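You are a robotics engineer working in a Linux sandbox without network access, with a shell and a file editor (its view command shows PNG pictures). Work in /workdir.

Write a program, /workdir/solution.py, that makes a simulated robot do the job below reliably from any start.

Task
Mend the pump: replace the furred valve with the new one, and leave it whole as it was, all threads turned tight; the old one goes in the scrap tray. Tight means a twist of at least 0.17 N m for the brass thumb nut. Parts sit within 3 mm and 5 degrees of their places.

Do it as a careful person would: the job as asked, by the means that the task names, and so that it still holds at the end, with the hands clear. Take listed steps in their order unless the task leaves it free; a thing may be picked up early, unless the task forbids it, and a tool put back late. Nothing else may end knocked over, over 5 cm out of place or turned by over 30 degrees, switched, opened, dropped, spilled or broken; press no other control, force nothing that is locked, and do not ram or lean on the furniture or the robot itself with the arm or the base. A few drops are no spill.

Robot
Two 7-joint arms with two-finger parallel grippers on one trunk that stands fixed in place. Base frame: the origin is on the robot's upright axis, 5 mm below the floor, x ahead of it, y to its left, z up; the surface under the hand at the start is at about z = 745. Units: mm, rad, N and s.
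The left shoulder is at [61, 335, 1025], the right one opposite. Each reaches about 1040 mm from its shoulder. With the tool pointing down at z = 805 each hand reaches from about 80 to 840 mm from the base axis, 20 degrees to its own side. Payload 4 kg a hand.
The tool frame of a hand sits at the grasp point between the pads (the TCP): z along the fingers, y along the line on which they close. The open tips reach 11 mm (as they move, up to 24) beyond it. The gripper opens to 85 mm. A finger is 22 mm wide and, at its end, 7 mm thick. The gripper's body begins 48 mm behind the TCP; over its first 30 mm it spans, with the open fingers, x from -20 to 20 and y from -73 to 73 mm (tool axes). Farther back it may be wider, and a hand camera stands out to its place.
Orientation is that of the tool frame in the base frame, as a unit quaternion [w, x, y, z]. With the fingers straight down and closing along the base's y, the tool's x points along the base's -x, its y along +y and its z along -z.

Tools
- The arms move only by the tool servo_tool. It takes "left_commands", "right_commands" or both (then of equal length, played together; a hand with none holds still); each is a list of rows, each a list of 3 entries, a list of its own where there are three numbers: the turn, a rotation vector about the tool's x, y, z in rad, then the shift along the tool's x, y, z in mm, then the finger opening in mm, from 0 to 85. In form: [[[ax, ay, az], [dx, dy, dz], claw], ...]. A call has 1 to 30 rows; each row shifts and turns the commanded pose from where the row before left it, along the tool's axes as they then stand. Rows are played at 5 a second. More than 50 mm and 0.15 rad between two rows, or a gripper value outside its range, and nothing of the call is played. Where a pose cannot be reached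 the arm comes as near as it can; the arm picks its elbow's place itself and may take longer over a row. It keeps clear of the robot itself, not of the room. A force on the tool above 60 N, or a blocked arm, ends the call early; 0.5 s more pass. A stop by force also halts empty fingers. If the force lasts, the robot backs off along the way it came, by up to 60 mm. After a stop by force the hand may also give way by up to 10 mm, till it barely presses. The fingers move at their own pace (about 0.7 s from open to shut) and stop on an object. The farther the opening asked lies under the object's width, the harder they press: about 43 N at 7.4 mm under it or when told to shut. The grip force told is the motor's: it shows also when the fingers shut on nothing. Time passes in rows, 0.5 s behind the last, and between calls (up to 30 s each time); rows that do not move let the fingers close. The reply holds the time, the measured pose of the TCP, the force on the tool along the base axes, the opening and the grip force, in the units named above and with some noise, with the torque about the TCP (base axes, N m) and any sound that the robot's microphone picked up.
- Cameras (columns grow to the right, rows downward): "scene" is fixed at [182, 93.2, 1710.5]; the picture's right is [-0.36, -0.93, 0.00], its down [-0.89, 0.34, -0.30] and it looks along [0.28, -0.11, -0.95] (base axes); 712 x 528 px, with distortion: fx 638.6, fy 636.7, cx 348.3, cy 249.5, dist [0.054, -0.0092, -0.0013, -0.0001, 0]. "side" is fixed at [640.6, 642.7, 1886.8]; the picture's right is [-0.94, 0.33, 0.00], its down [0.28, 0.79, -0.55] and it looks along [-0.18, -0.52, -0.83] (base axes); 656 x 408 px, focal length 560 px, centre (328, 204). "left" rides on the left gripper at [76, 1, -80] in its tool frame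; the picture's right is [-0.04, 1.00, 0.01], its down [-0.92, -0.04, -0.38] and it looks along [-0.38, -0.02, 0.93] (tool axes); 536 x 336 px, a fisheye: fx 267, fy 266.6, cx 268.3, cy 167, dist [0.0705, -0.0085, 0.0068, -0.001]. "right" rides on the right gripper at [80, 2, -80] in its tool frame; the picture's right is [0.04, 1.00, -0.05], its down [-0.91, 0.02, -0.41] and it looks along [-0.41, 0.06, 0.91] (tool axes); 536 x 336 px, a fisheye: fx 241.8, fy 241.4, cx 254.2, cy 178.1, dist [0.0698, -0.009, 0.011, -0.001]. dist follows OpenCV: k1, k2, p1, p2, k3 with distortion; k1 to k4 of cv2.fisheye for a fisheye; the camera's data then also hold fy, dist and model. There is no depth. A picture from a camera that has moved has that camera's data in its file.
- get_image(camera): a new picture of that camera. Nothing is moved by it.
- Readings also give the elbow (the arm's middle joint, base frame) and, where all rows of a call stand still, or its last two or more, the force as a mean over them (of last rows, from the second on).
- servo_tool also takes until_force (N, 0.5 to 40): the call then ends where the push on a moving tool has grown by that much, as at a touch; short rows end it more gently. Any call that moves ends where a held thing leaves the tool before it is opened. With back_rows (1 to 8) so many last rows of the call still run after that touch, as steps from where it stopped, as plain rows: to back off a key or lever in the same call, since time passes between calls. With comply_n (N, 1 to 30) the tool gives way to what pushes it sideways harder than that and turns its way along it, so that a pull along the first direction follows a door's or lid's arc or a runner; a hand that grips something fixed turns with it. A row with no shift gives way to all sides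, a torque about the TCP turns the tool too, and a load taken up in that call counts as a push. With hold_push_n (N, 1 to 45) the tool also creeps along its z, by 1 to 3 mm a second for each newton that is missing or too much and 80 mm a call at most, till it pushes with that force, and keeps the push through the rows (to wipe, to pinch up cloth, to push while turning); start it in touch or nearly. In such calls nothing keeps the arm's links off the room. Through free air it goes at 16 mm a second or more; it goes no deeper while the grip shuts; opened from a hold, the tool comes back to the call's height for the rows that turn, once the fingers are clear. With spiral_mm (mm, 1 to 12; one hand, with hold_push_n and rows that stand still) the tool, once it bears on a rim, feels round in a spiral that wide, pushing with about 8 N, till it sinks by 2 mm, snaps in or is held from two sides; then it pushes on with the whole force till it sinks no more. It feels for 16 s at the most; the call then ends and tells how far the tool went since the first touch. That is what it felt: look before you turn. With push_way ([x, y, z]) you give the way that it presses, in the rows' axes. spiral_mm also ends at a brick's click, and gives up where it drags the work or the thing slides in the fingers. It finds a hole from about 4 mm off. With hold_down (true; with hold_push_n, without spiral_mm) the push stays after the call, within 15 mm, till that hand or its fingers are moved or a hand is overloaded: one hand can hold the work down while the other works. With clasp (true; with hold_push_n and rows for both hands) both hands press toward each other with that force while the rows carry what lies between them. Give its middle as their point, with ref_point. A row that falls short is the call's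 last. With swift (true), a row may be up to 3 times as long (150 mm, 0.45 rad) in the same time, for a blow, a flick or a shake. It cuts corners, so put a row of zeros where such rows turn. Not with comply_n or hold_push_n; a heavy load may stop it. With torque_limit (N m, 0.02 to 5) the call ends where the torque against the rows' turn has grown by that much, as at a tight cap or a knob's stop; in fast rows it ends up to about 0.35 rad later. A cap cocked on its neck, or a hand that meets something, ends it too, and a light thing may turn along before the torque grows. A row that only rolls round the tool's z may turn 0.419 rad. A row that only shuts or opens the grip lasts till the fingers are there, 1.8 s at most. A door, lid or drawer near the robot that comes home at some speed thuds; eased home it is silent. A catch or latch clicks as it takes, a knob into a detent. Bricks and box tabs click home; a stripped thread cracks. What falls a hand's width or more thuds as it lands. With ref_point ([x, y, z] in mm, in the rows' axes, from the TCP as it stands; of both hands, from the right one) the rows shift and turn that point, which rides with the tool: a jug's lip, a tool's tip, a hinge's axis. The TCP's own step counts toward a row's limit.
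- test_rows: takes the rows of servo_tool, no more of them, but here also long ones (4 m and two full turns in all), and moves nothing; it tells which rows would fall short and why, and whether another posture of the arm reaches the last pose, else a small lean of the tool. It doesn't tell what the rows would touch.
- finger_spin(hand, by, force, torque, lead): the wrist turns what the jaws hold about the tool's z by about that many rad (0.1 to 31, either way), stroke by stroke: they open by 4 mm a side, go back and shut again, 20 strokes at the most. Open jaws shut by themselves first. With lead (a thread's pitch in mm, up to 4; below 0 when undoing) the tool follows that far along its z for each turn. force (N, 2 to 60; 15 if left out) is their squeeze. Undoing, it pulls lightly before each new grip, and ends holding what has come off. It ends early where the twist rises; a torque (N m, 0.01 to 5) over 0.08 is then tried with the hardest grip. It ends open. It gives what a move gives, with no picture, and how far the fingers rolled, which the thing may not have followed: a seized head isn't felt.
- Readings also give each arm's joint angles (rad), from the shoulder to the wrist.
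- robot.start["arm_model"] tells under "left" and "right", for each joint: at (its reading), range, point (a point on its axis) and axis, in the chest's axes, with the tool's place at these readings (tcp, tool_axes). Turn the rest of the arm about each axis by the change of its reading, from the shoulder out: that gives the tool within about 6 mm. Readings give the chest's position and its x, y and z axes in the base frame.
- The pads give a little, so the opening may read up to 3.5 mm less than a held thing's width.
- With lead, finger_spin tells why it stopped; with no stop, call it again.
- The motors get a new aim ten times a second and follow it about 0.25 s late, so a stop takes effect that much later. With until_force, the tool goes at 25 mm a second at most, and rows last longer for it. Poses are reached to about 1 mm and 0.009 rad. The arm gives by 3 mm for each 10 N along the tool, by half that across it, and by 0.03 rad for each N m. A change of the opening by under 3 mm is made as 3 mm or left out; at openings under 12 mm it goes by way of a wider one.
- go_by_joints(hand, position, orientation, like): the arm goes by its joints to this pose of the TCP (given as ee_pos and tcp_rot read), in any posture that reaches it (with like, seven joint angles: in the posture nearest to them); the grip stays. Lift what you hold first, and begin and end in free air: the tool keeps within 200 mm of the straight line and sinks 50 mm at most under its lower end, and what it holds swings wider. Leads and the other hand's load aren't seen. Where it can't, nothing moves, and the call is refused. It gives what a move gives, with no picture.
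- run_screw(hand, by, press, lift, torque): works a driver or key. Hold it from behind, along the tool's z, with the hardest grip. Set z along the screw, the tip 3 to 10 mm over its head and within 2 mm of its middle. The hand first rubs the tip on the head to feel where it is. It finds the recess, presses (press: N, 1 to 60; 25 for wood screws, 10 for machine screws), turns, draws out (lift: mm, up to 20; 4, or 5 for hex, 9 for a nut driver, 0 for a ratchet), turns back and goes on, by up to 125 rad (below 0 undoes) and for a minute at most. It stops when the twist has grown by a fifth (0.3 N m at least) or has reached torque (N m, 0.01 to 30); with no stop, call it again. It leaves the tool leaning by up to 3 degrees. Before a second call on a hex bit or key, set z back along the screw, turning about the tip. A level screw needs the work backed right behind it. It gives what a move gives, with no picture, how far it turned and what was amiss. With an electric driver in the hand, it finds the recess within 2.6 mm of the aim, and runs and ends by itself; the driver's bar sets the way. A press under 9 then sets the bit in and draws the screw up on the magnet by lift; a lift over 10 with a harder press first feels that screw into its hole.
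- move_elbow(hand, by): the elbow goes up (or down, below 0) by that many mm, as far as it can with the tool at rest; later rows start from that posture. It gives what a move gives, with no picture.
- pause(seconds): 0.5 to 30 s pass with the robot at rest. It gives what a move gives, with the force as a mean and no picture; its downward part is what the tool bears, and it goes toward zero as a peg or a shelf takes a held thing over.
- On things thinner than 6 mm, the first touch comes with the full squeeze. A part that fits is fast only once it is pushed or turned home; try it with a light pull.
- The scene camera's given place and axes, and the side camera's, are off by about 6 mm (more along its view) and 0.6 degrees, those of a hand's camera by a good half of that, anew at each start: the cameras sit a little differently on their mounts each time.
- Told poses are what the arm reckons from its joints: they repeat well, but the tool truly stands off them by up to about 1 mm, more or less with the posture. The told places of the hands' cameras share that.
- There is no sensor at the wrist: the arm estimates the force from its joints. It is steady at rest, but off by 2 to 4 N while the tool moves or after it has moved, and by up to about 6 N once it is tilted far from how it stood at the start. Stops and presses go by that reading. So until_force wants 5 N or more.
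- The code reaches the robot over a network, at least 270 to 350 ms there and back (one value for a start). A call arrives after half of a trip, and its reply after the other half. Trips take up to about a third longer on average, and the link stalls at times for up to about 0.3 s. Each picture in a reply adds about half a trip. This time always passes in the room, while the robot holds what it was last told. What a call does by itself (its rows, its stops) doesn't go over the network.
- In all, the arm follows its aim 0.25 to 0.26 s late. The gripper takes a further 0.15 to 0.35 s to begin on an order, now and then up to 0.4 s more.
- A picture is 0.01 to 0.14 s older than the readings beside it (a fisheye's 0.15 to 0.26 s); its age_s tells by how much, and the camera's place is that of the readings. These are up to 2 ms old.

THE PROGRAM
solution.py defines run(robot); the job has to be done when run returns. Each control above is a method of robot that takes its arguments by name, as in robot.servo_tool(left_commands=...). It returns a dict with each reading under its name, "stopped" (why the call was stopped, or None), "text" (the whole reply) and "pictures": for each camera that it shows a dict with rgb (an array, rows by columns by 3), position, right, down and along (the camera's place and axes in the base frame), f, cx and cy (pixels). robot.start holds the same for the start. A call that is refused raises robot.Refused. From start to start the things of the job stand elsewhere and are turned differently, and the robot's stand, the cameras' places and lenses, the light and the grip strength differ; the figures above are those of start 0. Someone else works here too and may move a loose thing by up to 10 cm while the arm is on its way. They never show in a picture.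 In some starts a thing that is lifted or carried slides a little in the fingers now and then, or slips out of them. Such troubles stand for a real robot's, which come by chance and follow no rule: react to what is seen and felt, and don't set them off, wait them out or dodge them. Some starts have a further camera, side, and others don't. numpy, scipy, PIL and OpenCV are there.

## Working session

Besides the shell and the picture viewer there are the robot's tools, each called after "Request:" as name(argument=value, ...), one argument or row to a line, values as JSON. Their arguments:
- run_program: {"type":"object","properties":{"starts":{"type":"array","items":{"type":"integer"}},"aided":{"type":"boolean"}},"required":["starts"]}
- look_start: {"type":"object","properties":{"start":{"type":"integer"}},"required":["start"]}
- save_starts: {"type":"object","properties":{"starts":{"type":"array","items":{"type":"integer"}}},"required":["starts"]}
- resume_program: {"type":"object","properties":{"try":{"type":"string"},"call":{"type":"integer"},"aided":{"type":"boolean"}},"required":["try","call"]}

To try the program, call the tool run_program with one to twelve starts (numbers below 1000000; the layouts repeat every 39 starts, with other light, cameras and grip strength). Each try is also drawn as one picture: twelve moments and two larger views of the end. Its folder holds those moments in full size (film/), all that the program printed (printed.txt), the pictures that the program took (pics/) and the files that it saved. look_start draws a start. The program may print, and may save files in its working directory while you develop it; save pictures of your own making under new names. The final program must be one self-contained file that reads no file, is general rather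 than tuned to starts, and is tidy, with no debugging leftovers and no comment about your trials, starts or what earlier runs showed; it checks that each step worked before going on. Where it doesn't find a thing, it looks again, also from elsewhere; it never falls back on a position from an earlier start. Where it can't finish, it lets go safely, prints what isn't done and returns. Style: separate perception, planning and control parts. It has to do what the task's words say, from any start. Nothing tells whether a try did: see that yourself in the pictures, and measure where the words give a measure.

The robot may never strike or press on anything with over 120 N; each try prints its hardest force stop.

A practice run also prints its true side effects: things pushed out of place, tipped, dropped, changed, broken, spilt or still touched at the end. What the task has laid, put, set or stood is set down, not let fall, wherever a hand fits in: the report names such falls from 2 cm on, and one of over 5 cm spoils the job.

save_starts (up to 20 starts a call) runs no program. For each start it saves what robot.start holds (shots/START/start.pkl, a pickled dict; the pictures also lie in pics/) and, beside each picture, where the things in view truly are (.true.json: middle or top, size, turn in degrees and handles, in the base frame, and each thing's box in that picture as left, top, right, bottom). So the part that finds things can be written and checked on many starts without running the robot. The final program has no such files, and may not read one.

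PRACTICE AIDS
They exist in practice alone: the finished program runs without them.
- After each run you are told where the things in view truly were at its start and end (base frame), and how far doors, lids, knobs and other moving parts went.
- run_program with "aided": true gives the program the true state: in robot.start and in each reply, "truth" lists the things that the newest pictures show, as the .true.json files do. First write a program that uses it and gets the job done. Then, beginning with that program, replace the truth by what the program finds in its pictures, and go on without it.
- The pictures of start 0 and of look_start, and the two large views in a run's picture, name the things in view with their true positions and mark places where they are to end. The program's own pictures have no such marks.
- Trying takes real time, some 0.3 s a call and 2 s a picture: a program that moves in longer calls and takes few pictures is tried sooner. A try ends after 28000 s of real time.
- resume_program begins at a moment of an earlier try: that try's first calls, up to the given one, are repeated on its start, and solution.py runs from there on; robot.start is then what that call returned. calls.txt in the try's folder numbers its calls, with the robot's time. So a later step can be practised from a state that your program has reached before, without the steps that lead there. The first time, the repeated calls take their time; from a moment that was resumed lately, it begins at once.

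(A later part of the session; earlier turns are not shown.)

```bash
cd /workdir && wc -l src/* dev/* && cat src/a_head.py && cat src/b_perception.py
```

```text
     132 src/a_head.py
     343 src/b_perception.py
     152 src/c_planning.py
     773 src/d_control.py
   16520 dev/a.png
      76 dev/arm0.py
      58 dev/base.py
       3 dev/build.sh
      22 dev/e1.py
      24 dev/e2.py
      10 dev/e3.py
      25 dev/e4.py
      34 dev/e5.py
      38 dev/e6.py
      32 dev/e7.py
      28 dev/e8.py
      42 dev/e9.py
      21 dev/lib.py
    5917 dev/m0.png
    9551 dev/m1.png
   14429 dev/m2.png
   14824 dev/m3.png
      10 dev/mont.py
      57 dev/mounts.pkl
      64 dev/shim.py
      12 dev/t1.py
      13 dev/t2.py
      17 dev/t3.py
      10 dev/t4.py
      23 dev/t5.py
      12 dev/t6.py
      17 dev/t7.py
      12 dev/tab.py
     349 dev/tab.txt
      13 dev/truth.py
      30 dev/v0.py
   63693 total
"""Mend the pump: swap its furred valve for the new one and close it up again.

Lengths are in mm, angles in rad, places in the robot's base frame. A hand's
"tip" is the point midway between its finger ends. Its yaw is 0 when it points
down with its camera on the side of the robot.
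"""
import math
from dataclasses import dataclass, replace
from typing import Callable, Optional

import cv2
import numpy as np
from scipy import ndimage
from scipy.optimize import least_squares
from scipy.spatial.transform import Rotation

UP = np.array([0.0, 0.0, 1.0])
TAU = 2 * math.pi


class Trouble(Exception):
    """A step did not work out."""


class Dropped(Trouble):
    """The part in the hand is gone."""


def rotation(vector):
    return Rotation.from_rotvec(vector).as_matrix()


def wrap(angle, period=TAU):
    return (angle + period / 2) % period - period / 2


def heading(angle):
    """Level unit vector, or one for each angle."""
    return np.stack([np.cos(angle), np.sin(angle), np.zeros_like(angle)], -1)


def around(count):
    return np.arange(count) * TAU / count


def bearing(vector):
    return math.atan2(vector[1], vector[0])


def apart(a, b):
    """Distance as seen from above."""
    return np.linalg.norm(np.asarray(a)[..., :2] - np.asarray(b)[..., :2], axis=-1)


def at_height(point, z):
    return np.array([point[0], point[1], z], float)


# ---------------------------------------------------------------------------
# The things of the job, at their nominal size
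# ---------------------------------------------------------------------------

ROUGH_BENCH = np.array([550.0, 0.0, 745.0])     # where the search begins

# Heights over the bench in the assembled pump.
SEAT_HEIGHT = 86.0
BODY_HEIGHT = 92.0
PLATE_HEIGHT = 105.3
STUD_HEIGHT = 114.0
KNOB_HEIGHT = 136.2

BODY_RADIUS = 38.5
LUG_RADIUS = 12.0
BARB_REACH = 68.0
LUGS = 48.3 * heading(np.radians([0.0, 128.0, -128.0]))
THREAD_LENGTH = 6.8
THREAD_PITCH = 1.0

TRAY_SIZE = (99.0, 124.0)
TRAY_HEIGHT = 24.0
TRAY_FLOOR = 4.0


def brass_tone(rgb):
    return np.minimum(rgb[..., 0], 1.3 * rgb[..., 1]) - rgb[..., 2]


def blue_tone(rgb):
    return np.maximum(rgb[..., 2] - rgb[..., 0], 0)


def white_tone(rgb):
    """High on white, low on red, whatever the shade."""
    return 100 * np.minimum((rgb[..., 1] + 5) / (rgb[..., 0] + 5), 1)


@dataclass(frozen=True)
class Shape:
    """A loose part. It is known by round marks (holes or dots) on a level face."""
    name: str
    tone: Callable          # high on the face, low in a mark
    marks: np.ndarray       # their places, from the part's axis
    mark_radius: float
    rings: tuple            # the face shows at these distances from a mark
    face: float             # height of the face over the part's foot
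    height: float
    radius: float
    grip_width: float
    grip_height: float      # of the finger tips over the foot
    symmetry: float         # it looks the same when turned by this

    def scaled(self, scale):
        lengths = ('marks', 'mark_radius', 'face', 'height', 'radius', 'grip_width', 'grip_height')
        return replace(self, rings=tuple(scale * ring for ring in self.rings),
                       **{name: scale * getattr(self, name) for name in lengths})

    def marks_at(self, foot, yaw):
        return foot + self.face * UP + self.marks @ rotation(yaw * UP).T


NUT = Shape('thumb nut', brass_tone, np.zeros((1, 3)), mark_radius=2.8, rings=(6.0, 8.5),
            face=14.3, height=14.3, radius=12.0, grip_width=23.4, grip_height=2.0,
            symmetry=TAU / 12)
HEAD = Shape('pump head', blue_tone, LUGS, mark_radius=3.3, rings=(7.0,),
             face=13.3, height=44.2, radius=BARB_REACH, grip_width=26.8, grip_height=19.0,
             symmetry=TAU)
NEW_VALVE = Shape('new valve', white_tone, 17.3 * heading(around(6) + TAU / 12), mark_radius=6.7,
                  rings=(8.6,), face=11.5, height=23.2, radius=27.0, grip_width=13.5,
                  grip_height=13.7, symmetry=TAU / 6)
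OLD_VALVE = replace(NEW_VALVE, name='furred valve', tone=brass_tone, grip_height=14.2)


# ---------------------------------------------------------------------------
# Perception
# ---------------------------------------------------------------------------

RAY_SPREAD = 0.3
MOUNT_SPREAD = np.array([3.5] * 3 + [0.007] * 3)


class View:
    """A picture with its camera. `mount` corrects the camera's told place and axes."""

    def __init__(self, picture, mount=(0.0,) * 6, fingers=None):
        self.rgb = picture['rgb'].astype(np.float32)
        self.told_position = np.array(picture['position'], float)
        self.told_axes = np.column_stack([picture[k] for k in ('right', 'down', 'along')])
        self.focal = np.array([picture['f'], picture.get('fy', picture['f'])])
        self.centre = np.array([picture['cx'], picture['cy']]) - 0.5
        self.dist = np.array(picture.get('dist', np.zeros(5)), float)
        self.fisheye = picture.get('model') == 'fisheye'
        self.fingers = fingers      # tip, axes and opening of the hand that bears the camera
        self.remount(mount)

    def remount(self, mount):
        self.position = self.told_position + self.told_axes @ mount[:3]
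        self.axes = self.told_axes @ rotation(mount[3:])

    def project(self, points):
        x, y, z = np.moveaxis((points - self.position) @ self.axes, -1, 0)
        k = self.dist
        if self.fisheye:
            r = np.hypot(x, y) + 1e-9
            angle = np.arctan2(r, np.maximum(z, 0))
            gain = angle * np.polyval([*k[::-1], 1], angle ** 2) / r
            u, v = x * gain, y * gain
        else:
            x, y = x / np.maximum(z, 1), y / np.maximum(z, 1)
            x, y = np.clip(x, -2, 2), np.clip(y, -2, 2)
            r2 = np.minimum(x * x + y * y, 1.0)
            gain = np.polyval([k[4], k[1], k[0], 1], r2)
            u = x * gain + 2 * k[2] * x * y + k[3] * (r2 + 2 * x * x)
            v = y * gain + 2 * k[3] * x * y + k[2] * (r2 + 2 * y * y)
        return np.stack([u, v], -1) * self.focal + self.centre

    def sees(self, points):
        """Whether the points lie in the picture and not behind the camera's own fingers."""
        pixels = self.project(points)
        seen = np.all((pixels > 1) & (pixels < np.array(self.rgb.shape[1::-1]) - 2), -1)
        if self.fingers:
            tip, axes, opening = self.fingers
            eye, rays = (self.position - tip) @ axes, (points - self.position) @ axes
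            for side in (12.0, 0.0, -12.0):
                share = (side - eye[0]) / np.minimum(rays[..., 0], -1e-6)
                out = abs(eye[1] + share * rays[..., 1]) - opening / 2
                back = -(eye[2] + share * rays[..., 2])
                seen &= ~((share < 1) & (back > -1) & (out > -1) & (out < 14 + 1.2 * back))
        return seen

    def slide(self, point, z):
        """The point that is seen in the same direction, at another height."""
        ray = point - self.position
        return self.position + ray * (z - self.position[2]) / ray[..., 2:]


class Grid:
    """Square cells on a level plane."""

    def __init__(self, centre, half, cell):
        self.cell = cell
        steps = np.arange(-int(half / cell), int(half / cell) + 1) * cell
        x, y = np.meshgrid(steps, steps, indexing='ij')
        self.points = centre + np.stack([x, y, np.zeros_like(x)], -1)

    def blur(self, layer, sigma):
        return cv2.GaussianBlur(np.float32(layer), (0, 0), sigma / self.cell)

    def shifted(self, layer, offset):
        """For each cell, the layer's value at that offset from it."""
        move = np.float32([[1, 0, -offset[1] / self.cell], [0, 1, -offset[0] / self.cell]])
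        return cv2.warpAffine(np.float32(layer), move, layer.shape[1::-1])

    def gather(self, layer, offsets):
        return np.array([self.shifted(layer, offset) for offset in offsets])

    def value(self, layer, points):
        index = (np.atleast_2d(points) - self.points[0, 0])[:, :2] / self.cell
        return ndimage.map_coordinates(np.float32(layer), index.T, order=1, mode='nearest')

    def peaks(self, score, least, spacing):
        """Indices of the local maxima, best first."""
        size = 2 * int(spacing / self.cell) + 1
        top = (score >= least) & (score == ndimage.maximum_filter(score, size))
        return sorted(map(tuple, np.argwhere(top)), key=lambda index: -score[index])


class Plan(Grid):
    """A picture redrawn on a level plane, as if seen from straight above."""

    def __init__(self, view, centre, half, cell):
        super().__init__(centre, half, cell)
        pixels = np.float32(view.project(self.points))
        self.rgb = np.maximum(cv2.remap(view.rgb, pixels, None, cv2.INTER_CUBIC), 0)
        self.seen = view.sees(self.points)

    def excess(self, more, less):
        """By what share one colour channel exceeds another."""
        a, b = self.rgb[..., 'rgb'.index(more)], self.rgb[..., 'rgb'.index(less)]
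        return (a - b) / (a + b + 20)


class Ray:
    """The line of sight to a numbered point. It follows when its view is remounted."""

    def __init__(self, view, index, point):
        self.view, self.index = view, index
        direction = (point - view.position) @ view.axes
        self.direction = direction / np.linalg.norm(direction)

    def miss(self, point):
        return np.cross(self.view.axes @ self.direction, point - self.view.position)


@dataclass
class Pose:
    foot: np.ndarray        # the middle of the thing's underside
    yaw: float
    tilt: float = 0.0
    score: float = 0.0      # how clearly it was seen


def best_turns(plan, score_at, yaws, least, spacing, height):
    """Sightings where score_at(yaw), a layer, is best over place and yaw."""
    best = np.full(plan.seen.shape, -np.inf, np.float32)
    best_yaw = np.zeros_like(best)
    for yaw in yaws:
        score = score_at(yaw)
        best_yaw[score > best] = yaw
        best = np.maximum(best, score)
    return [Pose(plan.points[i] - height * UP, float(best_yaw[i]), score=float(best[i]))
            for i in plan.peaks(best, least, spacing)]


def mark_score(plan, shape):
    """Near 1 where a cell is the middle of one of the shape's marks."""
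    tone = plan.blur(shape.tone(plan.rgb), 0.7)
    face = plan.gather(tone, np.vstack([ring * heading(around(12)) for ring in shape.rings]))
    low = np.sort(face, 0)[1]
    score = (low - plan.blur(tone, 0.3 * shape.mark_radius)) / (abs(face.mean(0)) + 15)
    return np.clip(np.minimum(score, low / 25), 0, 1) * plan.seen


def find_pump(view, centre, half):
    """Sightings of the closed pump: a blue plate with two barbs and three brass nuts."""
    plate = Plan(view, centre + PLATE_HEIGHT * UP, half, 2.0)
    tops = Plan(view, centre + (PLATE_HEIGHT + NUT.face) * UP, half, 2.0)
    blue = plate.blur(np.clip((plate.excess('b', 'r') - 0.04) / 0.1, 0, 1), 2.5)
    disc = plate.gather(blue, 0.8 * BODY_RADIUS * heading(around(16))).mean(0)
    brass = tops.blur(np.clip(brass_tone(tops.rgb) / 45, 0, 1), 4.0)
    holes = tops.blur(ndimage.maximum_filter(mark_score(tops, NUT), 3), 2.0)
    nut = brass * (0.5 + np.minimum(2 * holes, 0.5))

    def score_at(yaw):
        barbs = plate.gather(blue, 0.8 * BARB_REACH * heading(yaw + np.radians([90, -90])))
        gaps = plate.gather(blue, 0.8 * BARB_REACH * heading(yaw + np.radians([45, -45, 180])))
        nuts = tops.gather(nut, LUGS @ rotation(yaw * UP).T)
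        return disc * barbs.mean(0) * (1 - gaps.mean(0)) * nuts.mean(0)

    return best_turns(plate, score_at, around(72), 0.25, 40, PLATE_HEIGHT)


def find_parts(view, shape, centre, half):
    """Sightings of a loose part that stands upright at the height of `centre`."""
    plan = Plan(view, centre + shape.face * UP, half + shape.radius, 1.0)
    marks = mark_score(plan, shape)
    if len(shape.marks) == 1:
        return best_turns(plan, lambda yaw: marks, [0.0], 0.25, 10, shape.face)
    marks = plan.blur(ndimage.maximum_filter(marks, 3), 1.0)
    yaws = np.arange(0, shape.symmetry, 1.5 / np.linalg.norm(shape.marks[0]))

    def score_at(yaw):
        scores = plan.gather(marks, shape.marks @ rotation(yaw * UP).T)
        return (scores.sum(0) - scores.max(0)) / (len(scores) - 1)

    return best_turns(plan, score_at, yaws, 0.1, shape.radius, shape.face)


def centre_mark(view, shape, guess, slack):
    """The exact middle of the mark within `slack` of the guess, or None."""
    plan = Plan(view, guess, slack + 1.3 * max(shape.rings), 0.4)
    score = mark_score(plan, shape) * (apart(plan.points, guess) <= slack)
    peaks = plan.peaks(score, 0.15, slack)
    if not peaks:
        return None
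    tone, middle = shape.tone(plan.rgb), plan.points[peaks[0]]
    for _ in range(3):
        distance = apart(plan.points, middle)
        face = np.percentile(tone[abs(distance - shape.rings[0]) < 0.5], 25)
        core = np.median(tone[distance < 0.6 * shape.mark_radius])
        depth = (face - tone) / max(face - core, 1)
        weight = np.clip(2 * depth - 0.5, 0, 1) * (distance < shape.rings[0]) + 1e-9
        middle = np.tensordot(weight, plan.points) / weight.sum()
    spread = np.cov(plan.points[..., :2].reshape(-1, 2).T, aweights=weight.ravel())
    short, long = 2 * np.sqrt(np.linalg.eigvalsh(spread))
    whole = long - short < 0.9 and abs(short - shape.mark_radius) < 1.3
    return middle if whole else None


def find_tray(view, centre, half):
    """Sightings of the red scrap tray; the yaw is that of its long side."""
    plan = Plan(view, centre + 0.8 * TRAY_HEIGHT * UP, half + TRAY_SIZE[1], 3.0)
    red = plan.excess('r', 'g') - 0.5 * abs(plan.excess('g', 'b'))
    red = np.clip((red - 0.1) / 0.08, 0, 1) * plan.seen
    offsets = Grid(np.zeros(3), 0.8 * TRAY_SIZE[1], plan.cell).points

    def score_at(yaw):
        out = np.max(abs(offsets @ rotation(yaw * UP))[..., :2] - np.flip(TRAY_SIZE) / 2, -1)
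        inside, border = (out > -20) & (out < 0), (out > 0) & (out < 14)
        kernel = inside / inside.sum() - border / border.sum()
        return cv2.filter2D(np.float32(red), -1, np.float32(kernel))

    return best_turns(plan, score_at, around(36) / 2, 0.6, 60, 0.8 * TRAY_HEIGHT)


def measure_marks(view, shape, foot, yaw, slack):
    """Rays to those marks of a part that show whole, near where they should be."""
    rays = []
    for index, guess in enumerate(shape.marks_at(foot, yaw)):
        point = centre_mark(view, shape, guess, slack) if view.sees(guess) else None
        if point is not None:
            rays.append(Ray(view, index, point))
    return rays


def misses(rays, points):
    """By how much each ray passes its point, softened so that a stray ray does little harm."""
    off = np.array([ray.miss(points[ray.index]) for ray in rays]) / RAY_SPREAD
    return (off / (1 + (off ** 2).sum(1, keepdims=True) / 4) ** 0.25).ravel()


def typical_miss(rays, points):
    return np.median([np.linalg.norm(ray.miss(points[ray.index])) for ray in rays])


def calibrate(rays, guess, felt):
    """A hand camera's mount, and the points that it saw from several poses.

    `felt` holds the heights of points that are known by touch, by their index.
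    """
    def residuals(x):
        for view in {ray.view for ray in rays}:
            view.remount(x[:6] * MOUNT_SPREAD)
        points = guess + x[6:].reshape(-1, 3)
        heights = [(points[index, 2] - z) / 0.2 for index, z in felt.items()]
        return np.concatenate([misses(rays, points), x[:6], x[6:] / 30, heights])

    x = least_squares(residuals, np.zeros(6 + guess.size)).x
    residuals(x)
    return x[:6] * MOUNT_SPREAD, guess + x[6:].reshape(-1, 3)


def fit_pose(rays, shape, guess, spread):
    """The pose of a part that suits the rays to its marks, and their typical miss.

    `spread` tells how far the guess may be off sideways and in height.
    """
    spreads = np.array([spread[0], spread[0], spread[1], 0.1, 0.1, 0.3])
    marks = shape.marks_at(np.zeros(3), guess.yaw) - shape.face * UP

    def points(x):
        step = x * spreads
        return guess.foot + shape.face * UP + step[:3] + marks @ rotation(step[3:]).T

    x = least_squares(lambda x: np.concatenate([misses(rays, points(x)), x]), np.zeros(6)).x
    step = x * spreads
    pose = Pose(guess.foot + step[:3], guess.yaw + step[5], math.hypot(*step[3:5]))
    return pose, typical_miss(rays, points(x))


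def fit_lugs(points):
    """Axis, yaw and size of the pump whose nuts are at these points."""
    model, seen = ((p - p.mean(0))[:, :2] @ [1, 1j] for p in (LUGS, points))
    factor = np.vdot(model, seen) / np.vdot(model, model)
    yaw, scale = float(np.angle(factor)), float(abs(factor))
    return (points - scale * LUGS @ rotation(yaw * UP).T).mean(0), yaw, scale


def largest_patch(mask):
    labels, count = ndimage.label(mask)
    return labels == 1 + np.argmax(np.bincount(labels.ravel())[1:]) if count else mask


class BenchMap(Grid):
    """Where the bench round the pump is bare."""

    HALF = 400.0

    def __init__(self, pump_foot):
        super().__init__(pump_foot, self.HALF, 2.0)
        self.centre = pump_foot
        self.looks = np.zeros(self.points.shape[:2])
        self.bare_looks = np.zeros_like(self.looks)

    def add(self, view, screens=()):
        """Count what has the bench's one smooth colour as bare. New looks weigh most.

        `screens` are level discs (middle, radius) that hide the bench, besides the pump.
        """
        plan = Plan(view, self.centre, self.HALF, self.cell)
        seen = ndimage.binary_erosion(plan.seen, iterations=5)
        seen &= apart(plan.points, view.position) < 1.5 * (view.position[2] - self.centre[2])
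        pump = [(self.centre + height * UP, radius)
                for height, radius in ((30, 42), (60, 45), (80, 66), (100, 74), (120, 66))]
        for middle, radius in (*pump, *screens):
            seen &= apart(view.slide(plan.points, middle[2]), middle) > radius
        logs = np.log(plan.blur(plan.rgb, 2.4) + 15)
        light, colour = logs[..., 1], logs[..., ::2] - logs[..., 1:2]
        slope = (np.hypot(*np.gradient(light, self.cell))
                 + 2 * np.hypot(*np.gradient(colour, self.cell, axis=(0, 1))).max(-1))
        smooth = ndimage.binary_opening(slope < 0.014, iterations=2)
        bench = largest_patch(smooth & seen & (light > math.log(75)))
        if not bench.any():
            return
        like = np.linalg.norm(colour - np.median(colour[bench], 0), axis=-1) < 0.12
        like &= abs(light - np.median(light[bench])) < 0.5
        labels = ndimage.label(smooth)[0]
        votes = np.bincount(labels.ravel(), (seen * (like - 0.6)).ravel())
        bare = smooth & (votes > 20)[labels]
        self.looks[seen] = 0.6 * self.looks[seen] + 1
        self.bare_looks[seen] = 0.6 * self.bare_looks[seen] + bare[seen]

    def room(self):
        """For each cell, how far bare bench reaches round it; below 0 where it is not bare."""
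        bare = self.bare_looks > 0.62 * self.looks
        labels = ndimage.label(~bare, np.ones((3, 3)))[0]
        bare |= (np.bincount(labels.ravel()) < 40)[labels]
        bare = largest_patch(ndimage.binary_opening(bare, iterations=3))
        inside, outside = (ndimage.distance_transform_edt(mask) for mask in (bare, ~bare))
        return self.cell * (inside - outside)

    def outline(self):
        """The bare bench together with the small things that stand on it."""
        return self.cell * ndimage.distance_transform_edt(self.room() > -100) > 90
```

```bash
cd /workdir && cat src/c_planning.py && cat dev/shim.py dev/build.sh
```

```text
# ---------------------------------------------------------------------------
# Planning
# ---------------------------------------------------------------------------

TIP_LENGTH = 24.0           # from the TCP to the ends of nearly shut fingers
WRIST_LENGTH = 333.5        # from the finger ends to the wrist joint
ARM_LENGTH = 731.0          # from the shoulder to the wrist joint, just short of straight
ARM_FOLDED = 270.0
YAW_RANGE = 2.75            # either side of the wrist's middle position
POINTING_DOWN = np.diag([-1.0, 1.0, -1.0])


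@dataclass
class Pump:
    """The pump as one arm has measured it."""
    foot: np.ndarray
    yaw: float
    scale: float
    nut_tops: np.ndarray

    def level(self, height):
        return self.foot[2] + self.scale * height

    def on_axis(self, height):
        return at_height(self.foot, self.level(height))

    def columns(self, closed):
        """Upright cylinders (x, y, radius, bottom, top) that enclose the pump."""
        top = PLATE_HEIGHT + NUT.height + 3 if closed else STUD_HEIGHT
        columns = [(self.foot, BODY_RADIUS, 0, PLATE_HEIGHT)]
        columns += [(nut, LUG_RADIUS, 70, top) for nut in self.nut_tops]
        if closed:
            barbs = self.foot + (BARB_REACH - 10) * heading(self.yaw + np.radians([90, -90]))
            columns += [(barb, 12, BODY_HEIGHT, PLATE_HEIGHT) for barb in barbs]
            columns += [(self.foot, HEAD.grip_width / 2, 0, KNOB_HEIGHT)]
        return [(*place[:2], self.scale * radius, self.level(low), self.level(high))
                for place, radius, low, high in columns]


@dataclass(eq=False)
class Part:
    shape: Shape
    pose: Pose              # where it was last known to be
    fitted: bool = True     # whether it sits in the pump

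    def columns(self):
        x, y, z = self.pose.foot
        return [(x, y, self.shape.radius, z, z + self.shape.face),
                (x, y, self.shape.grip_width / 2, z, z + self.shape.height)]


class Reach:
    """What one arm can get at, and how its hand has to stand there."""

    def __init__(self, side):
        self.sign = 1 if side == 'left' else -1
        self.shoulder = np.array([60.0, 330.0 * self.sign, 1025.0])
        self.rest = np.array([300.0, 520.0 * self.sign, 1060.0])

    def span(self, tips):
        return np.linalg.norm(tips + WRIST_LENGTH * UP - self.shoulder, axis=-1)

    def shortfall(self, tips):
        """By how much the upright hand fails to reach these places."""
        span = self.span(tips)
        return np.maximum(0, np.maximum(span - ARM_LENGTH, ARM_FOLDED - span))

    def middle_yaw(self, tip):
        return bearing(tip - self.shoulder) + self.sign * math.pi

    def nearest_yaw(self, tip, yaw):
        """The yaw in the wrist's range that faces most nearly the given way."""
        middle = self.middle_yaw(tip)
        return middle + np.clip(wrap(yaw - middle), -YAW_RANGE, YAW_RANGE)

    def axes(self, tip, yaw, tilt=0.0):
        """The hand's axes. It leans away from the shoulder as far as the distance demands.

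        A tilt moves the wrist to the camera's side.
        """
        way = tip - self.shoulder
        distance = np.linalg.norm(way)
        cosine = (distance ** 2 + WRIST_LENGTH ** 2 - ARM_LENGTH ** 2) / (2 * distance * WRIST_LENGTH)
        lean = max(0.0, math.acos(-way[2] / distance) - math.acos(np.clip(cosine, -1, 1)))
        return (rotation(lean * heading(bearing(way) - math.pi / 2)) @ rotation(yaw * UP)
                @ rotation([0, -tilt, 0]) @ POINTING_DOWN)


def hand_spheres(tip, axes, opening):
    """Middles and radii of spheres that enclose fingers, wrist and camera."""
    half = opening / 2
    spheres = np.array([(0, side * y, -back, radius) for side in (1, -1) for y, back, radius in
                        ((half + 2, 10, 9), (half + 5, 30, 12), (half + 16, 55, 18), (40, 85, 22))]
                       + [(0, 0, -125, 42), (0, 0, -170, 46), (80, 0, -112, 25), (75, 0, -185, 45)])
    return tip + spheres[:, :3] @ axes.T, spheres[:, 3]


class Surroundings:
    """What a hand or a part has to keep clear of."""

    def __init__(self, bench, columns):
        self.bench, self.room = bench, bench.room()
        self.columns = np.array(columns)

    def clearance(self, tip, axes, opening):
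        middles, radii = hand_spheres(tip, axes, opening)
        across = apart(middles[:, None], self.columns) - self.columns[:, 2]
        z = middles[:, 2:]
        upward = np.maximum(self.columns[:, 3] - z, z - self.columns[:, 4])
        return (np.hypot(np.maximum(across, 0), np.maximum(upward, 0)) - radii[:, None]).min()

    def overhang(self, tip, axes, opening):
        """How far the hand reaches out over what is not bare bench."""
        middles, radii = hand_spheres(tip, axes, opening)
        return max(0.0, (radii - self.bench.value(self.room, middles)).max())

    def stance(self, reach, tip, opening, yaws, dislikes=None):
        """The best of these yaws for the hand at this place, and its cost."""
        middle = reach.middle_yaw(tip)
        options = []
        for yaw, dislike in zip(yaws, np.zeros(len(yaws)) if dislikes is None else dislikes):
            twist = wrap(yaw - middle)
            axes = reach.axes(tip, yaw)
            cost = (4 * max(0, 20 - self.clearance(tip, axes, opening)) + dislike + abs(twist)
                    + 0.2 * self.overhang(tip, axes, opening) + 100 * max(0, abs(twist) - YAW_RANGE))
            options.append((cost, middle + twist))
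        return min(options)[::-1]

    def parking_spot(self, radius, reaches):
        """A place on bare bench for a thing of this radius: near the pump, with room for the hand."""
        points = self.bench.points
        room = self.room
        for column in self.columns:
            room = np.minimum(room, apart(points, column) - column[2])
        spare = room - max(radius, 30)
        from_pump = apart(points, self.bench.centre)
        cost = 2 * np.maximum(0, 25 - spare) + 0.25 * abs(from_pump - 165)
        cost += 10 * sum(reach.shortfall(points + 2 * KNOB_HEIGHT * UP) for reach in reaches)
        cost[(spare < 3) | (from_pump < 125)] = np.inf
        if not np.isfinite(cost.min()):
            raise Trouble('there is no free place on the bench')
        return points[np.unravel_index(np.argmin(cost), cost.shape)]


def grip_turns(shape):
    """Yaws of the hand against a part at which to grip it, and how much each hides its marks."""
    turns = around(12)
    facing = -heading(turns) @ shape.marks.T / (np.linalg.norm(shape.marks[0]) + 1e-9)
    second_best = np.sort(facing, 1)[:, -min(2, len(shape.marks))]
    return turns, 30 * (second_best.max() - second_best)




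# ---- development shim (never in the final file)
import pickle as _pk, time as _t, traceback as _tb
np.set_printoptions(precision=1, suppress=True, linewidth=250)
_log=open('log.txt','w'); _depth=[0]; _n=[0]; _calls=[0]; _clock=[0]
def _w(*a): print('%4d %6.1f'%(_calls[0],_clock[0]),' '*_depth[0],*a,file=_log,flush=True)
def _f(x):
    if isinstance(x,Part): return x.shape.name
    if isinstance(x,Shape): return x.name
    if isinstance(x,Pose): return 'Pose(%s yaw %.1f tilt %.1f s%.2f)'%(x.foot,np.degrees(x.yaw),np.degrees(x.tilt),x.score)
    if isinstance(x,(float,np.floating)): return '%.2f'%x
    if isinstance(x,(list,tuple)): return '['+' '.join(map(_f,x[:4]))+']'
    if isinstance(x,(View,Ray)): return type(x).__name__
    if isinstance(x,Hand): return x.side
    return ' '.join(str(x).split())[:150]
def _trace(cls,name):
    f=getattr(cls,name)
    def g(self,*a,**k):
        _w('>',name,*map(_f,a)); _depth[0]+=1
        try: r=f(self,*a,**k)
        except Exception as e: _depth[0]-=1; _w('!',name,repr(e)[:200]); raise
        _depth[0]-=1
        if r is not None: _w('<',name,_f(r))
        return r
    setattr(cls,name,g)
import inspect as _in
for _c in [c for c in list(globals().values()) if _in.isclass(c) and c.__name__ in ('Job','Finder','Handler','Workshop','Threads')]:
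    for _k,_v in list(vars(_c).items()):
        if _in.isfunction(_v) and not _in.isgeneratorfunction(_v) and _k not in ('__init__','steps','attempt','hand_for','surroundings'): _trace(_c,_k)
for _k in ('feel','lower'): _trace(Hand,_k)
_fp=fit_pose
def fit_pose(rays,shape,guess,spread):
    r=_fp(rays,shape,guess,spread); _w('  fit',shape.name,len(rays),'rays d',r[0].foot-guess.foot,'dyaw %.1f'%np.degrees(r[0].yaw-guess.yaw),_f(r)); return r
_look=Hand.look
def _look2(self):
    r=self.robot.get_image(camera=self.side); P=r['pictures'][self.side]
    v=View(P,self.mount,(self.tip,self.axes,self.width))
    Q={k:x for k,x in P.items() if k!='rgb'}; Q.update(png=cv2.imencode('.png',P['rgb'])[1],tip=self.tip,R=self.axes,w=self.width,mount=self.mount,truth=r.get('truth'),tag=_in.stack()[1].function,held=_f(self.held),pump=self.pump and vars(self.pump))
    with open('views.pkl','ab') as f: _pk.dump(Q,f)
    T=[t for t in r.get('truth') or [] if t['name'] in('brass thumb nut','valve','furred valve','pump head') and apart(t['centre'],self.tip)<(20 if self.held else 60)]
    _w('  PIC',_n[0],Q['tag'],[(t['name'][:7],t['centre'],t['yaw'],t['tilt']) for t in T] if Q['tag']!='survey' else ''); _n[0]+=1
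    return v
Hand.look=_look2
class _Robot:
    def __init__(s,r): s.r=r; s.start=r.start; s.Refused=r.Refused
    def __getattr__(s,name):
        def g(**k):
            _calls[0]+=1
            try: r=getattr(s.r,name)(**k)
            except Exception as e: _w('REFUSED',name,e,str(k)[:1500]); raise
            if name=='servo_tool':
                d='left' if 'left_commands' in k else 'right'; _clock[0]=r['clock']; q=r[d+'_tcp_rot']
                R=Rotation.from_quat(np.roll(q,-1)).as_matrix(); m=R@POINTING_DOWN
                notes=[l[:110] for l in r['text'].split('\n') if l and not l.startswith(('left_','right_','chest','clock','left joints','right joints'))]
                _w('   .',d[0],len(k[d+'_commands']),np.array(r[d+'_ee_pos'])+24*R[:,2],'y%.0f l%.1f'%(np.degrees(math.atan2(m[1,0]-m[0,1],m[0,0]+m[1,1])),np.degrees(math.acos(min(1,-R[2,2])))),'F',np.array(r[d+'_ft_force']),'T',r[d+'_torque'][2],'w',r[d+'_gripper_width'],'g',r[d+'_grasp_force'],*notes)
            return r
        return g
_run=run
def run(robot):
    t=_t.time()
    try: _run(_Robot(robot))
    except Exception: print(_tb.format_exc()[-1200:]); _w(_tb.format_exc())
    print('real %.0f s, clock %.0f, calls %d'%(_t.time()-t,_clock[0],_calls[0]))
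cd /workdir; cat src/a_*.py src/b_*.py src/c_*.py src/d_*.py > solution.py
if [ "$1" != final ]; then cat dev/shim.py $@ >> solution.py; fi
python3 -c "import solution"; python3 -m pyflakes solution.py 2>/dev/null; wc -l solution.py
```

```bash
cd /workdir && sed -n 1,420p src/d_control.py
```

```text
# ---------------------------------------------------------------------------
# Control
# ---------------------------------------------------------------------------

SHUT, OPEN = 0.0, 85.0
GRIP_PLAY = 10.0            # how much wider than a part the fingers open
TOUCH_FORCE = 5.0
STROKE = math.radians(300)  # a whole number of the nut's flats
TIGHT_TORQUE = 0.3
ATTEMPTS = 6


@dataclass
class Leg:
    """One straight piece of a hand's way. What is left out stays as it is."""
    to: Optional[np.ndarray] = None
    rise: float = 0.0
    yaw: Optional[float] = None
    opening: Optional[float] = None
    pace: float = 40.0      # mm a row
    roll: float = 0.13      # rad a row


class Hand:
    """Moves one hand and reads its senses."""

    def __init__(self, robot, side):
        self.robot, self.side, self.reach = robot, side, Reach(side)
        self.reply = robot.start
        self.opening = min(OPEN, self.width)
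        self.mount = np.zeros(6)
        self.pump = None
        self.held = None
        self.adopt_pose()

    def reading(self, name):
        return np.array(self.reply[f'{self.side}_{name}'], float)

    @property
    def width(self):
        return float(self.reading('gripper_width'))

    @property
    def axes(self):
        return Rotation.from_quat(np.roll(self.reading('tcp_rot'), -1)).as_matrix()

    @property
    def tip(self):
        return self.reading('ee_pos') + TIP_LENGTH * self.axes[:, 2]

    @property
    def yaw(self):
        turn = self.axes @ POINTING_DOWN
        yaw = math.atan2(turn[1, 0] - turn[0, 1], turn[0, 0] + turn[1, 1])
        by_wrist = self.reach.middle_yaw(self.tip) - self.reach.sign * self.reading('joint angles')[6]
        return by_wrist + wrap(yaw - by_wrist)

    def adopt_pose(self):
        """Take the measured pose as the commanded one, from which the next rows count."""
        self.aim, self.aim_axes = self.reading('ee_pos'), self.axes
        self.goal, self.goal_yaw = self.tip, self.yaw

    def waypoints(self, legs):
        tip, yaw, opening = self.goal, self.goal_yaw, self.opening
        for leg in legs:
            shift = (0 if leg.to is None else leg.to - tip) + leg.rise * UP
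            turn = 0 if leg.yaw is None else leg.yaw - yaw
            opening = opening if leg.opening is None else leg.opening
            count = math.ceil(max(np.linalg.norm(shift) / leg.pace, abs(turn) / leg.roll))
            if count == 0:
                yield None, None, opening
            for row in range(1, count + 1):
                yield tip + shift * row / count, yaw + turn * row / count, opening
            tip, yaw = tip + shift, yaw + turn

    def row_to(self, tip, yaw, opening):
        self.opening = opening
        if tip is None:
            return [[0.0] * 3, [0.0] * 3, float(opening)]
        axes = self.reach.axes(tip, yaw)
        aim = tip - TIP_LENGTH * axes[:, 2]
        turn = Rotation.from_matrix(self.aim_axes.T @ axes).as_rotvec()
        shift = (aim - self.aim) @ self.aim_axes
        self.aim, self.aim_axes, self.goal, self.goal_yaw = aim, axes, tip, yaw
        return [turn.tolist(), shift.tolist(), float(opening)]

    def move(self, *legs, bound=False, **stop):
        """Play the legs; tell whether the stop that was asked for ended them.

        A bound hand is held off its commanded pose by what it grips or presses on.
        """
        waypoints = list(self.waypoints(legs))
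        for first in range(0, len(waypoints), 30):
            rows = [self.row_to(*waypoint) for waypoint in waypoints[first:first + 30]]
            self.reply = self.robot.servo_tool(**{f'{self.side}_commands': rows}, **stop)
            why = self.reply['stopped'] or ''
            if 'until_force' in stop and 'asked' in why:
                self.aim[2] = self.reading('ee_pos')[2]
                self.goal = at_height(self.goal, self.tip[2])
                return True
            if why:
                self.adopt_pose()
                if 'asked' in why:
                    return True
                raise Trouble(why)
        if not bound:
            self.settle()
        return False

    def settle(self):
        """Wait for a free hand to arrive, and keep the reckoning of its commanded pose true."""
        if np.linalg.norm(self.aim - self.reading('ee_pos')) > 1.2:
            rows = [self.row_to(None, None, self.opening)] * 3
            self.reply = self.robot.servo_tool(**{f'{self.side}_commands': rows})
        shift = self.reading('ee_pos') - self.aim
        turn = Rotation.from_matrix(self.aim_axes.T @ self.axes).as_rotvec()
        gain = 0.35 if np.linalg.norm(shift) < 1.2 else 1.0
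        self.aim, self.aim_axes = self.aim + gain * shift, self.aim_axes @ rotation(gain * turn)

    def travel(self, tip, yaw=None, opening=None):
        """Go to a place above everything, rising first."""
        if yaw is None:
            middle = self.reach.middle_yaw(tip)
            yaw = np.clip(self.goal_yaw, middle - YAW_RANGE, middle + YAW_RANGE)
        rise = min(tip[2], self.travel_height) - self.goal[2]
        legs = [Leg(rise=rise, pace=30)] if rise > 1 else []
        self.move(*legs, Leg(to=tip, yaw=yaw, opening=opening, pace=30 if self.held else 38))

    @property
    def travel_height(self):
        if self.pump is None:
            return ROUGH_BENCH[2] + KNOB_HEIGHT + 50
        return self.pump.level(KNOB_HEIGHT) + 18

    def hover(self, point, yaw=None, opening=None, higher=0.0):
        self.travel(at_height(point, self.travel_height + higher), yaw, opening)

    def lower(self, z, pace=5.0, force=TOUCH_FORCE):
        """Go down to this height, or till something is in the way; tell whether it was.

        The force reading wanders, so an early stop counts only if it comes again at once.
        """
        stopped_at = math.inf
        while self.move(Leg(to=at_height(self.goal, z), pace=pace), until_force=force):
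            if self.tip[2] > stopped_at - 1:
                return True
            stopped_at = self.tip[2]
        return False

    def feel(self, expected, slack, force=TOUCH_FORCE):
        """Go down till the hand bears on something; tell by how much that is too high."""
        floor = at_height(self.goal, expected - slack - 5)
        stopped_at = math.inf
        while self.move(Leg(to=floor, pace=1.5), until_force=force, bound=True):
            if self.tip[2] < expected + slack or self.tip[2] > stopped_at - 1:
                return self.tip[2] - expected
            stopped_at = self.tip[2]
        raise Trouble('nothing was felt under the hand')

    def grip(self, part):
        self.move(Leg(opening=SHUT), bound=True)
        if abs(self.width - part.shape.grip_width) > 3.5:
            self.release()
            raise Trouble(f'the fingers missed the {part.shape.name}')
        self.held = part

    def check_hold(self):
        """Notice when the part in the hand has gone; it lies somewhere below."""
        part = self.held
        if part and self.width < 0.6 * part.shape.grip_width:
            self.held = None
            raise Dropped(f'the {part.shape.name} slipped out of the fingers')

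    def release(self):
        self.move(Leg(opening=min(OPEN, self.width + GRIP_PLAY)))
        self.held = None

    def look(self):
        picture = self.robot.get_image(camera=self.side)['pictures'][self.side]
        return View(picture, self.mount, (self.tip, self.axes, self.width))

    def unfold(self):
        """Bring a shoulder that is bent over backward into the posture with the longer reach."""
        joints = self.reading('joint angles')
        if joints[1] >= 0:
            return
        like = [wrap(joints[0] + math.pi), -joints[1], wrap(joints[2] + math.pi), *joints[3:]]
        try:
            self.reply = self.robot.go_by_joints(
                hand=self.side, position=self.reading('ee_pos').tolist(),
                orientation=self.reading('tcp_rot').tolist(), like=[float(angle) for angle in like])
        except self.robot.Refused:
            return
        self.adopt_pose()

    def rest(self):
        if np.linalg.norm(self.goal - self.reach.rest) > 5:
            self.travel(self.reach.rest)


class Job:
    """The steps of the repair. Each can be begun again after a mishap."""

    def __init__(self, robot):
        self.robot = robot
        self.hands = [Hand(robot, 'left'), Hand(robot, 'right')]
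        self.hand = self.hands[0]
        self.bench = None
        self.tray = None
        self.nuts = []
        self.head = self.old_valve = self.new_valve = None
        self.blocked = []   # columns where something unseen stood in the way

    def steps(self):
        studs = range(len(LUGS))
        return [
            ('find and measure the pump', self.measure_pump),
            ('find the new valve and the scrap tray', self.find_supplies),
            *((f'take off thumb nut {i + 1}', lambda i=i: self.remove_nut(i)) for i in studs),
            ('take off the pump head', self.remove_head),
            ('put the furred valve in the scrap tray', self.scrap_old_valve),
            ('fit the new valve', self.fit_new_valve),
            ('fit the pump head', self.fit_head),
            *((f'screw on thumb nut {i + 1}', lambda i=i: self.fit_nut(i)) for i in studs),
            ('check that the furred valve is still in the tray', self.scrap_old_valve),
        ]

    def attempt(self, step):
        for attempts_left in reversed(range(ATTEMPTS)):
            try:
                return step()
            except Trouble as trouble:
                print(f'Setback: {trouble}.')
                if not attempts_left:
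                    raise
                self.free_hand()

    # Sharing the work between the hands

    @property
    def pump(self):
        return self.hand.pump

    @property
    def other_hand(self):
        return self.hands[self.hand is self.hands[0]]

    def use(self, hand):
        if hand is self.hand:
            return
        known = self.pump
        self.hand.rest()
        self.hand = hand
        if hand.pump is None:
            hand.pump = known
            _, tops = self.survey(known.nut_tops, dict(enumerate(known.nut_tops[:, 2])))
            axis, yaw, _ = fit_lugs(tops)
            hand.pump = Pump(at_height(axis, known.foot[2]), yaw, known.scale, tops)

    def hand_for(self, points):
        """The hand at work, unless the other one gets at these places clearly better."""
        own, other = (hand.reach.shortfall(points).max() for hand in (self.hand, self.other_hand))
        return self.other_hand if other < own - 1 else self.hand

    def surroundings(self, but=None):
        columns = self.pump.columns(self.head.fitted) + self.blocked
        for part in (*self.nuts, self.head, self.old_valve, self.new_valve):
            if not part.fitted and part is not but:
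                columns += part.columns()
        return Surroundings(self.bench, columns)

    # Finding things

    def fixed_views(self):
        return [View(self.robot.get_image(camera=name)['pictures'][name])
                for name in self.robot.start['pictures'] if name not in ('left', 'right')]

    def rough_pump(self):
        """The pump's place within a centimetre or two: where most cameras agree."""
        def rounds():
            yield [View(picture) for picture in self.robot.start['pictures'].values()]
            for hand in self.hands:
                hand.rest()
            yield self.fixed_views()
            for hand in self.hands:
                for x in (450, 600):
                    place = np.array([x, 120 * hand.reach.sign, hand.reach.rest[2]])
                    hand.travel(place, hand.reach.nearest_yaw(place, 0.0), OPEN)
                    yield [hand.look()]
                hand.rest()

        for views in rounds():
            sightings = [pose for view in views for pose in find_pump(view, ROUGH_BENCH, 450)]
            while sightings:
                group = max(([other for other in sightings if apart(pose.foot, other.foot) < 40]
                             for pose in sightings), key=lambda poses: sum(p.score for p in poses))
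                sightings = [pose for pose in sightings if all(pose is not p for p in group)]
                yield np.median([pose.foot for pose in group], 0)

    def survey(self, tops, felt):
        """Look at the nuts from all round, to measure them and the hand's own camera."""
        hand, axis = self.hand, tops.mean(0)
        middle = hand.reach.middle_yaw(axis)
        way = math.copysign(1, hand.goal_yaw - middle)
        rays = []
        for twist, height, back, aside in SURVEY:
            yaw = middle + way * twist
            hand.travel(tops.mean(0) + rotation(yaw * UP) @ [-back, aside, height], yaw, OPEN)
            view = hand.look()
            rays += [Ray(view, index, point) for index, top in enumerate(tops)
                     if view.sees(top) and (point := centre_mark(view, NUT, top, 14)) is not None]
            if rays:
                hand.mount, tops = calibrate(rays, tops, felt)
        counts = np.bincount([ray.index for ray in rays], minlength=len(tops))
        if counts.min() < 3 or typical_miss(rays, tops) > 1:
            raise Trouble('the thumb nuts could not be measured')
        return rays, tops

    def touch_top(self, point, slack):
        """The height of what is at about this point, by the shut fingers."""
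        self.hand.hover(point, opening=SHUT)
        self.hand.move(Leg(to=point + (slack + 3) * UP, pace=15))
        return point[2] + self.hand.feel(point[2], slack)

    def measure_pump(self):
        for hand in self.hands:
            hand.unfold()
        for foot in self.rough_pump():
            self.hand = min(self.hands, key=lambda hand: hand.reach.span(foot))
            self.other_hand.rest()
            yaw = self.hand.reach.nearest_yaw(foot, 0.0)
            self.hand.travel(foot + 250 * UP - 20 * heading(yaw), yaw, OPEN)
            sightings = find_pump(self.hand.look(), foot, 130)
            if sightings:
                break
        else:
            raise Trouble('no pump is in sight')
        hand, pose = self.hand, sightings[0]
        rays, tops = self.survey(HEAD.marks_at(pose.foot + (BODY_HEIGHT + NUT.face) * UP, pose.yaw), {})
        axis, yaw, scale = fit_lugs(tops)
        felt = self.touch_top(tops[1], 12)
        hand.mount, tops = calibrate(rays, tops, {1: felt})
        axis, yaw, scale = fit_lugs(tops)
        foot = at_height(axis, tops[:, 2].min() - scale * (PLATE_HEIGHT + NUT.face))
        hand.pump = Pump(foot, yaw, scale, tops)
        knob = self.touch_top(self.pump.on_axis(KNOB_HEIGHT), 4)
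        views = list(dict.fromkeys(ray.view for ray in rays))
        self.bench = BenchMap(foot)
        for view in views:
            self.bench.add(view)
        spot = Surroundings(self.bench, self.pump.columns(True)).parking_spot(0, [hand.reach])
        hand.hover(spot, hand.reach.nearest_yaw(spot, bearing(foot - spot)))
        bench = self.touch_top(spot, 6)
        hand.pump = Pump(at_height(axis, bench), yaw, (knob - bench) / KNOB_HEIGHT, tops)
        if abs(self.pump.scale - scale) > 0.03:
            raise Trouble('the size of the pump as felt is not the one seen')
        self.take_stock(views)

    def take_stock(self, views):
        """List the parts, with first guesses for the places of those that lie about."""
        pump = self.pump

        def part(shape, height):
            return Part(shape.scaled(pump.scale), Pose(pump.on_axis(height), pump.yaw))

        def clearest(find):
            poses = [pose for view in views for pose in find(view)]
            return max(poses, key=lambda pose: pose.score, default=Pose(pump.foot, 0.0))

        self.nuts = [part(NUT, PLATE_HEIGHT) for _ in LUGS]
        self.head = part(HEAD, BODY_HEIGHT)
        self.old_valve = part(OLD_VALVE, SEAT_HEIGHT)
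        shape = NEW_VALVE.scaled(pump.scale)
        self.new_valve = Part(shape, clearest(lambda view: find_parts(view, shape, pump.foot, 300)), False)
        self.tray = clearest(lambda view: find_tray(view, pump.foot, 250))

    def find_supplies(self):
        """Make sure of both before anything is taken apart."""
        if not self.new_valve.pose.score:
            self.locate(self.new_valve)
        if not self.tray.score:
            self.locate_tray()

    def search(self, place, higher):
        """Views of the bench: at the place, then round it, then round the pump."""
        hand = self.hand
        hand.hover(place, higher=higher)
        yield hand.look()
        outline = self.bench.outline()
        ring = self.pump.foot + 200 * heading(around(6))
        for station in (place, self.pump.foot, *sorted(ring, key=lambda p: apart(p, place))):
            if self.bench.value(outline, station)[0] and hand.reach.shortfall(station) < 40:
                middle = hand.reach.middle_yaw(station)
                for twist in math.copysign(1, hand.goal_yaw - middle) * np.array([2.3, 0.8, -0.8, -2.3]):
                    hand.hover(station, middle + twist, higher=max(higher, 60))
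                    yield hand.look()

    def locate_tray(self):
        for view in self.search(self.tray.foot, 110):
            sightings = find_tray(view, at_height(self.tray.foot, self.pump.foot[2]), 200)
            if sightings:
                self.tray = sightings[0]
                return view
        raise Trouble('the scrap tray is not to be seen')

    def locate(self, part):
        """Find a loose part, wherever it has got to, and measure its pose."""
        others = [nut.pose.foot for nut in self.nuts if nut is not part and not nut.fitted]
        outline = self.bench.outline()
        for view in self.search(part.pose.foot, 30):
            sightings = find_parts(view, part.shape, at_height(view.position, self.pump.foot[2]), 260)
            sightings = [pose for pose in sightings if self.bench.value(outline, pose.foot)[0]
                         and all(apart(pose.foot, other) > 15 for other in others)]
            for guess in sorted(sightings, key=lambda pose: apart(pose.foot, part.pose.foot))[:3]:
                pose = self.measure(part.shape, guess)
                if pose:
                    if len(part.shape.marks) == 1:
                        pose.yaw = part.pose.yaw
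                    part.pose = pose
                    return
```

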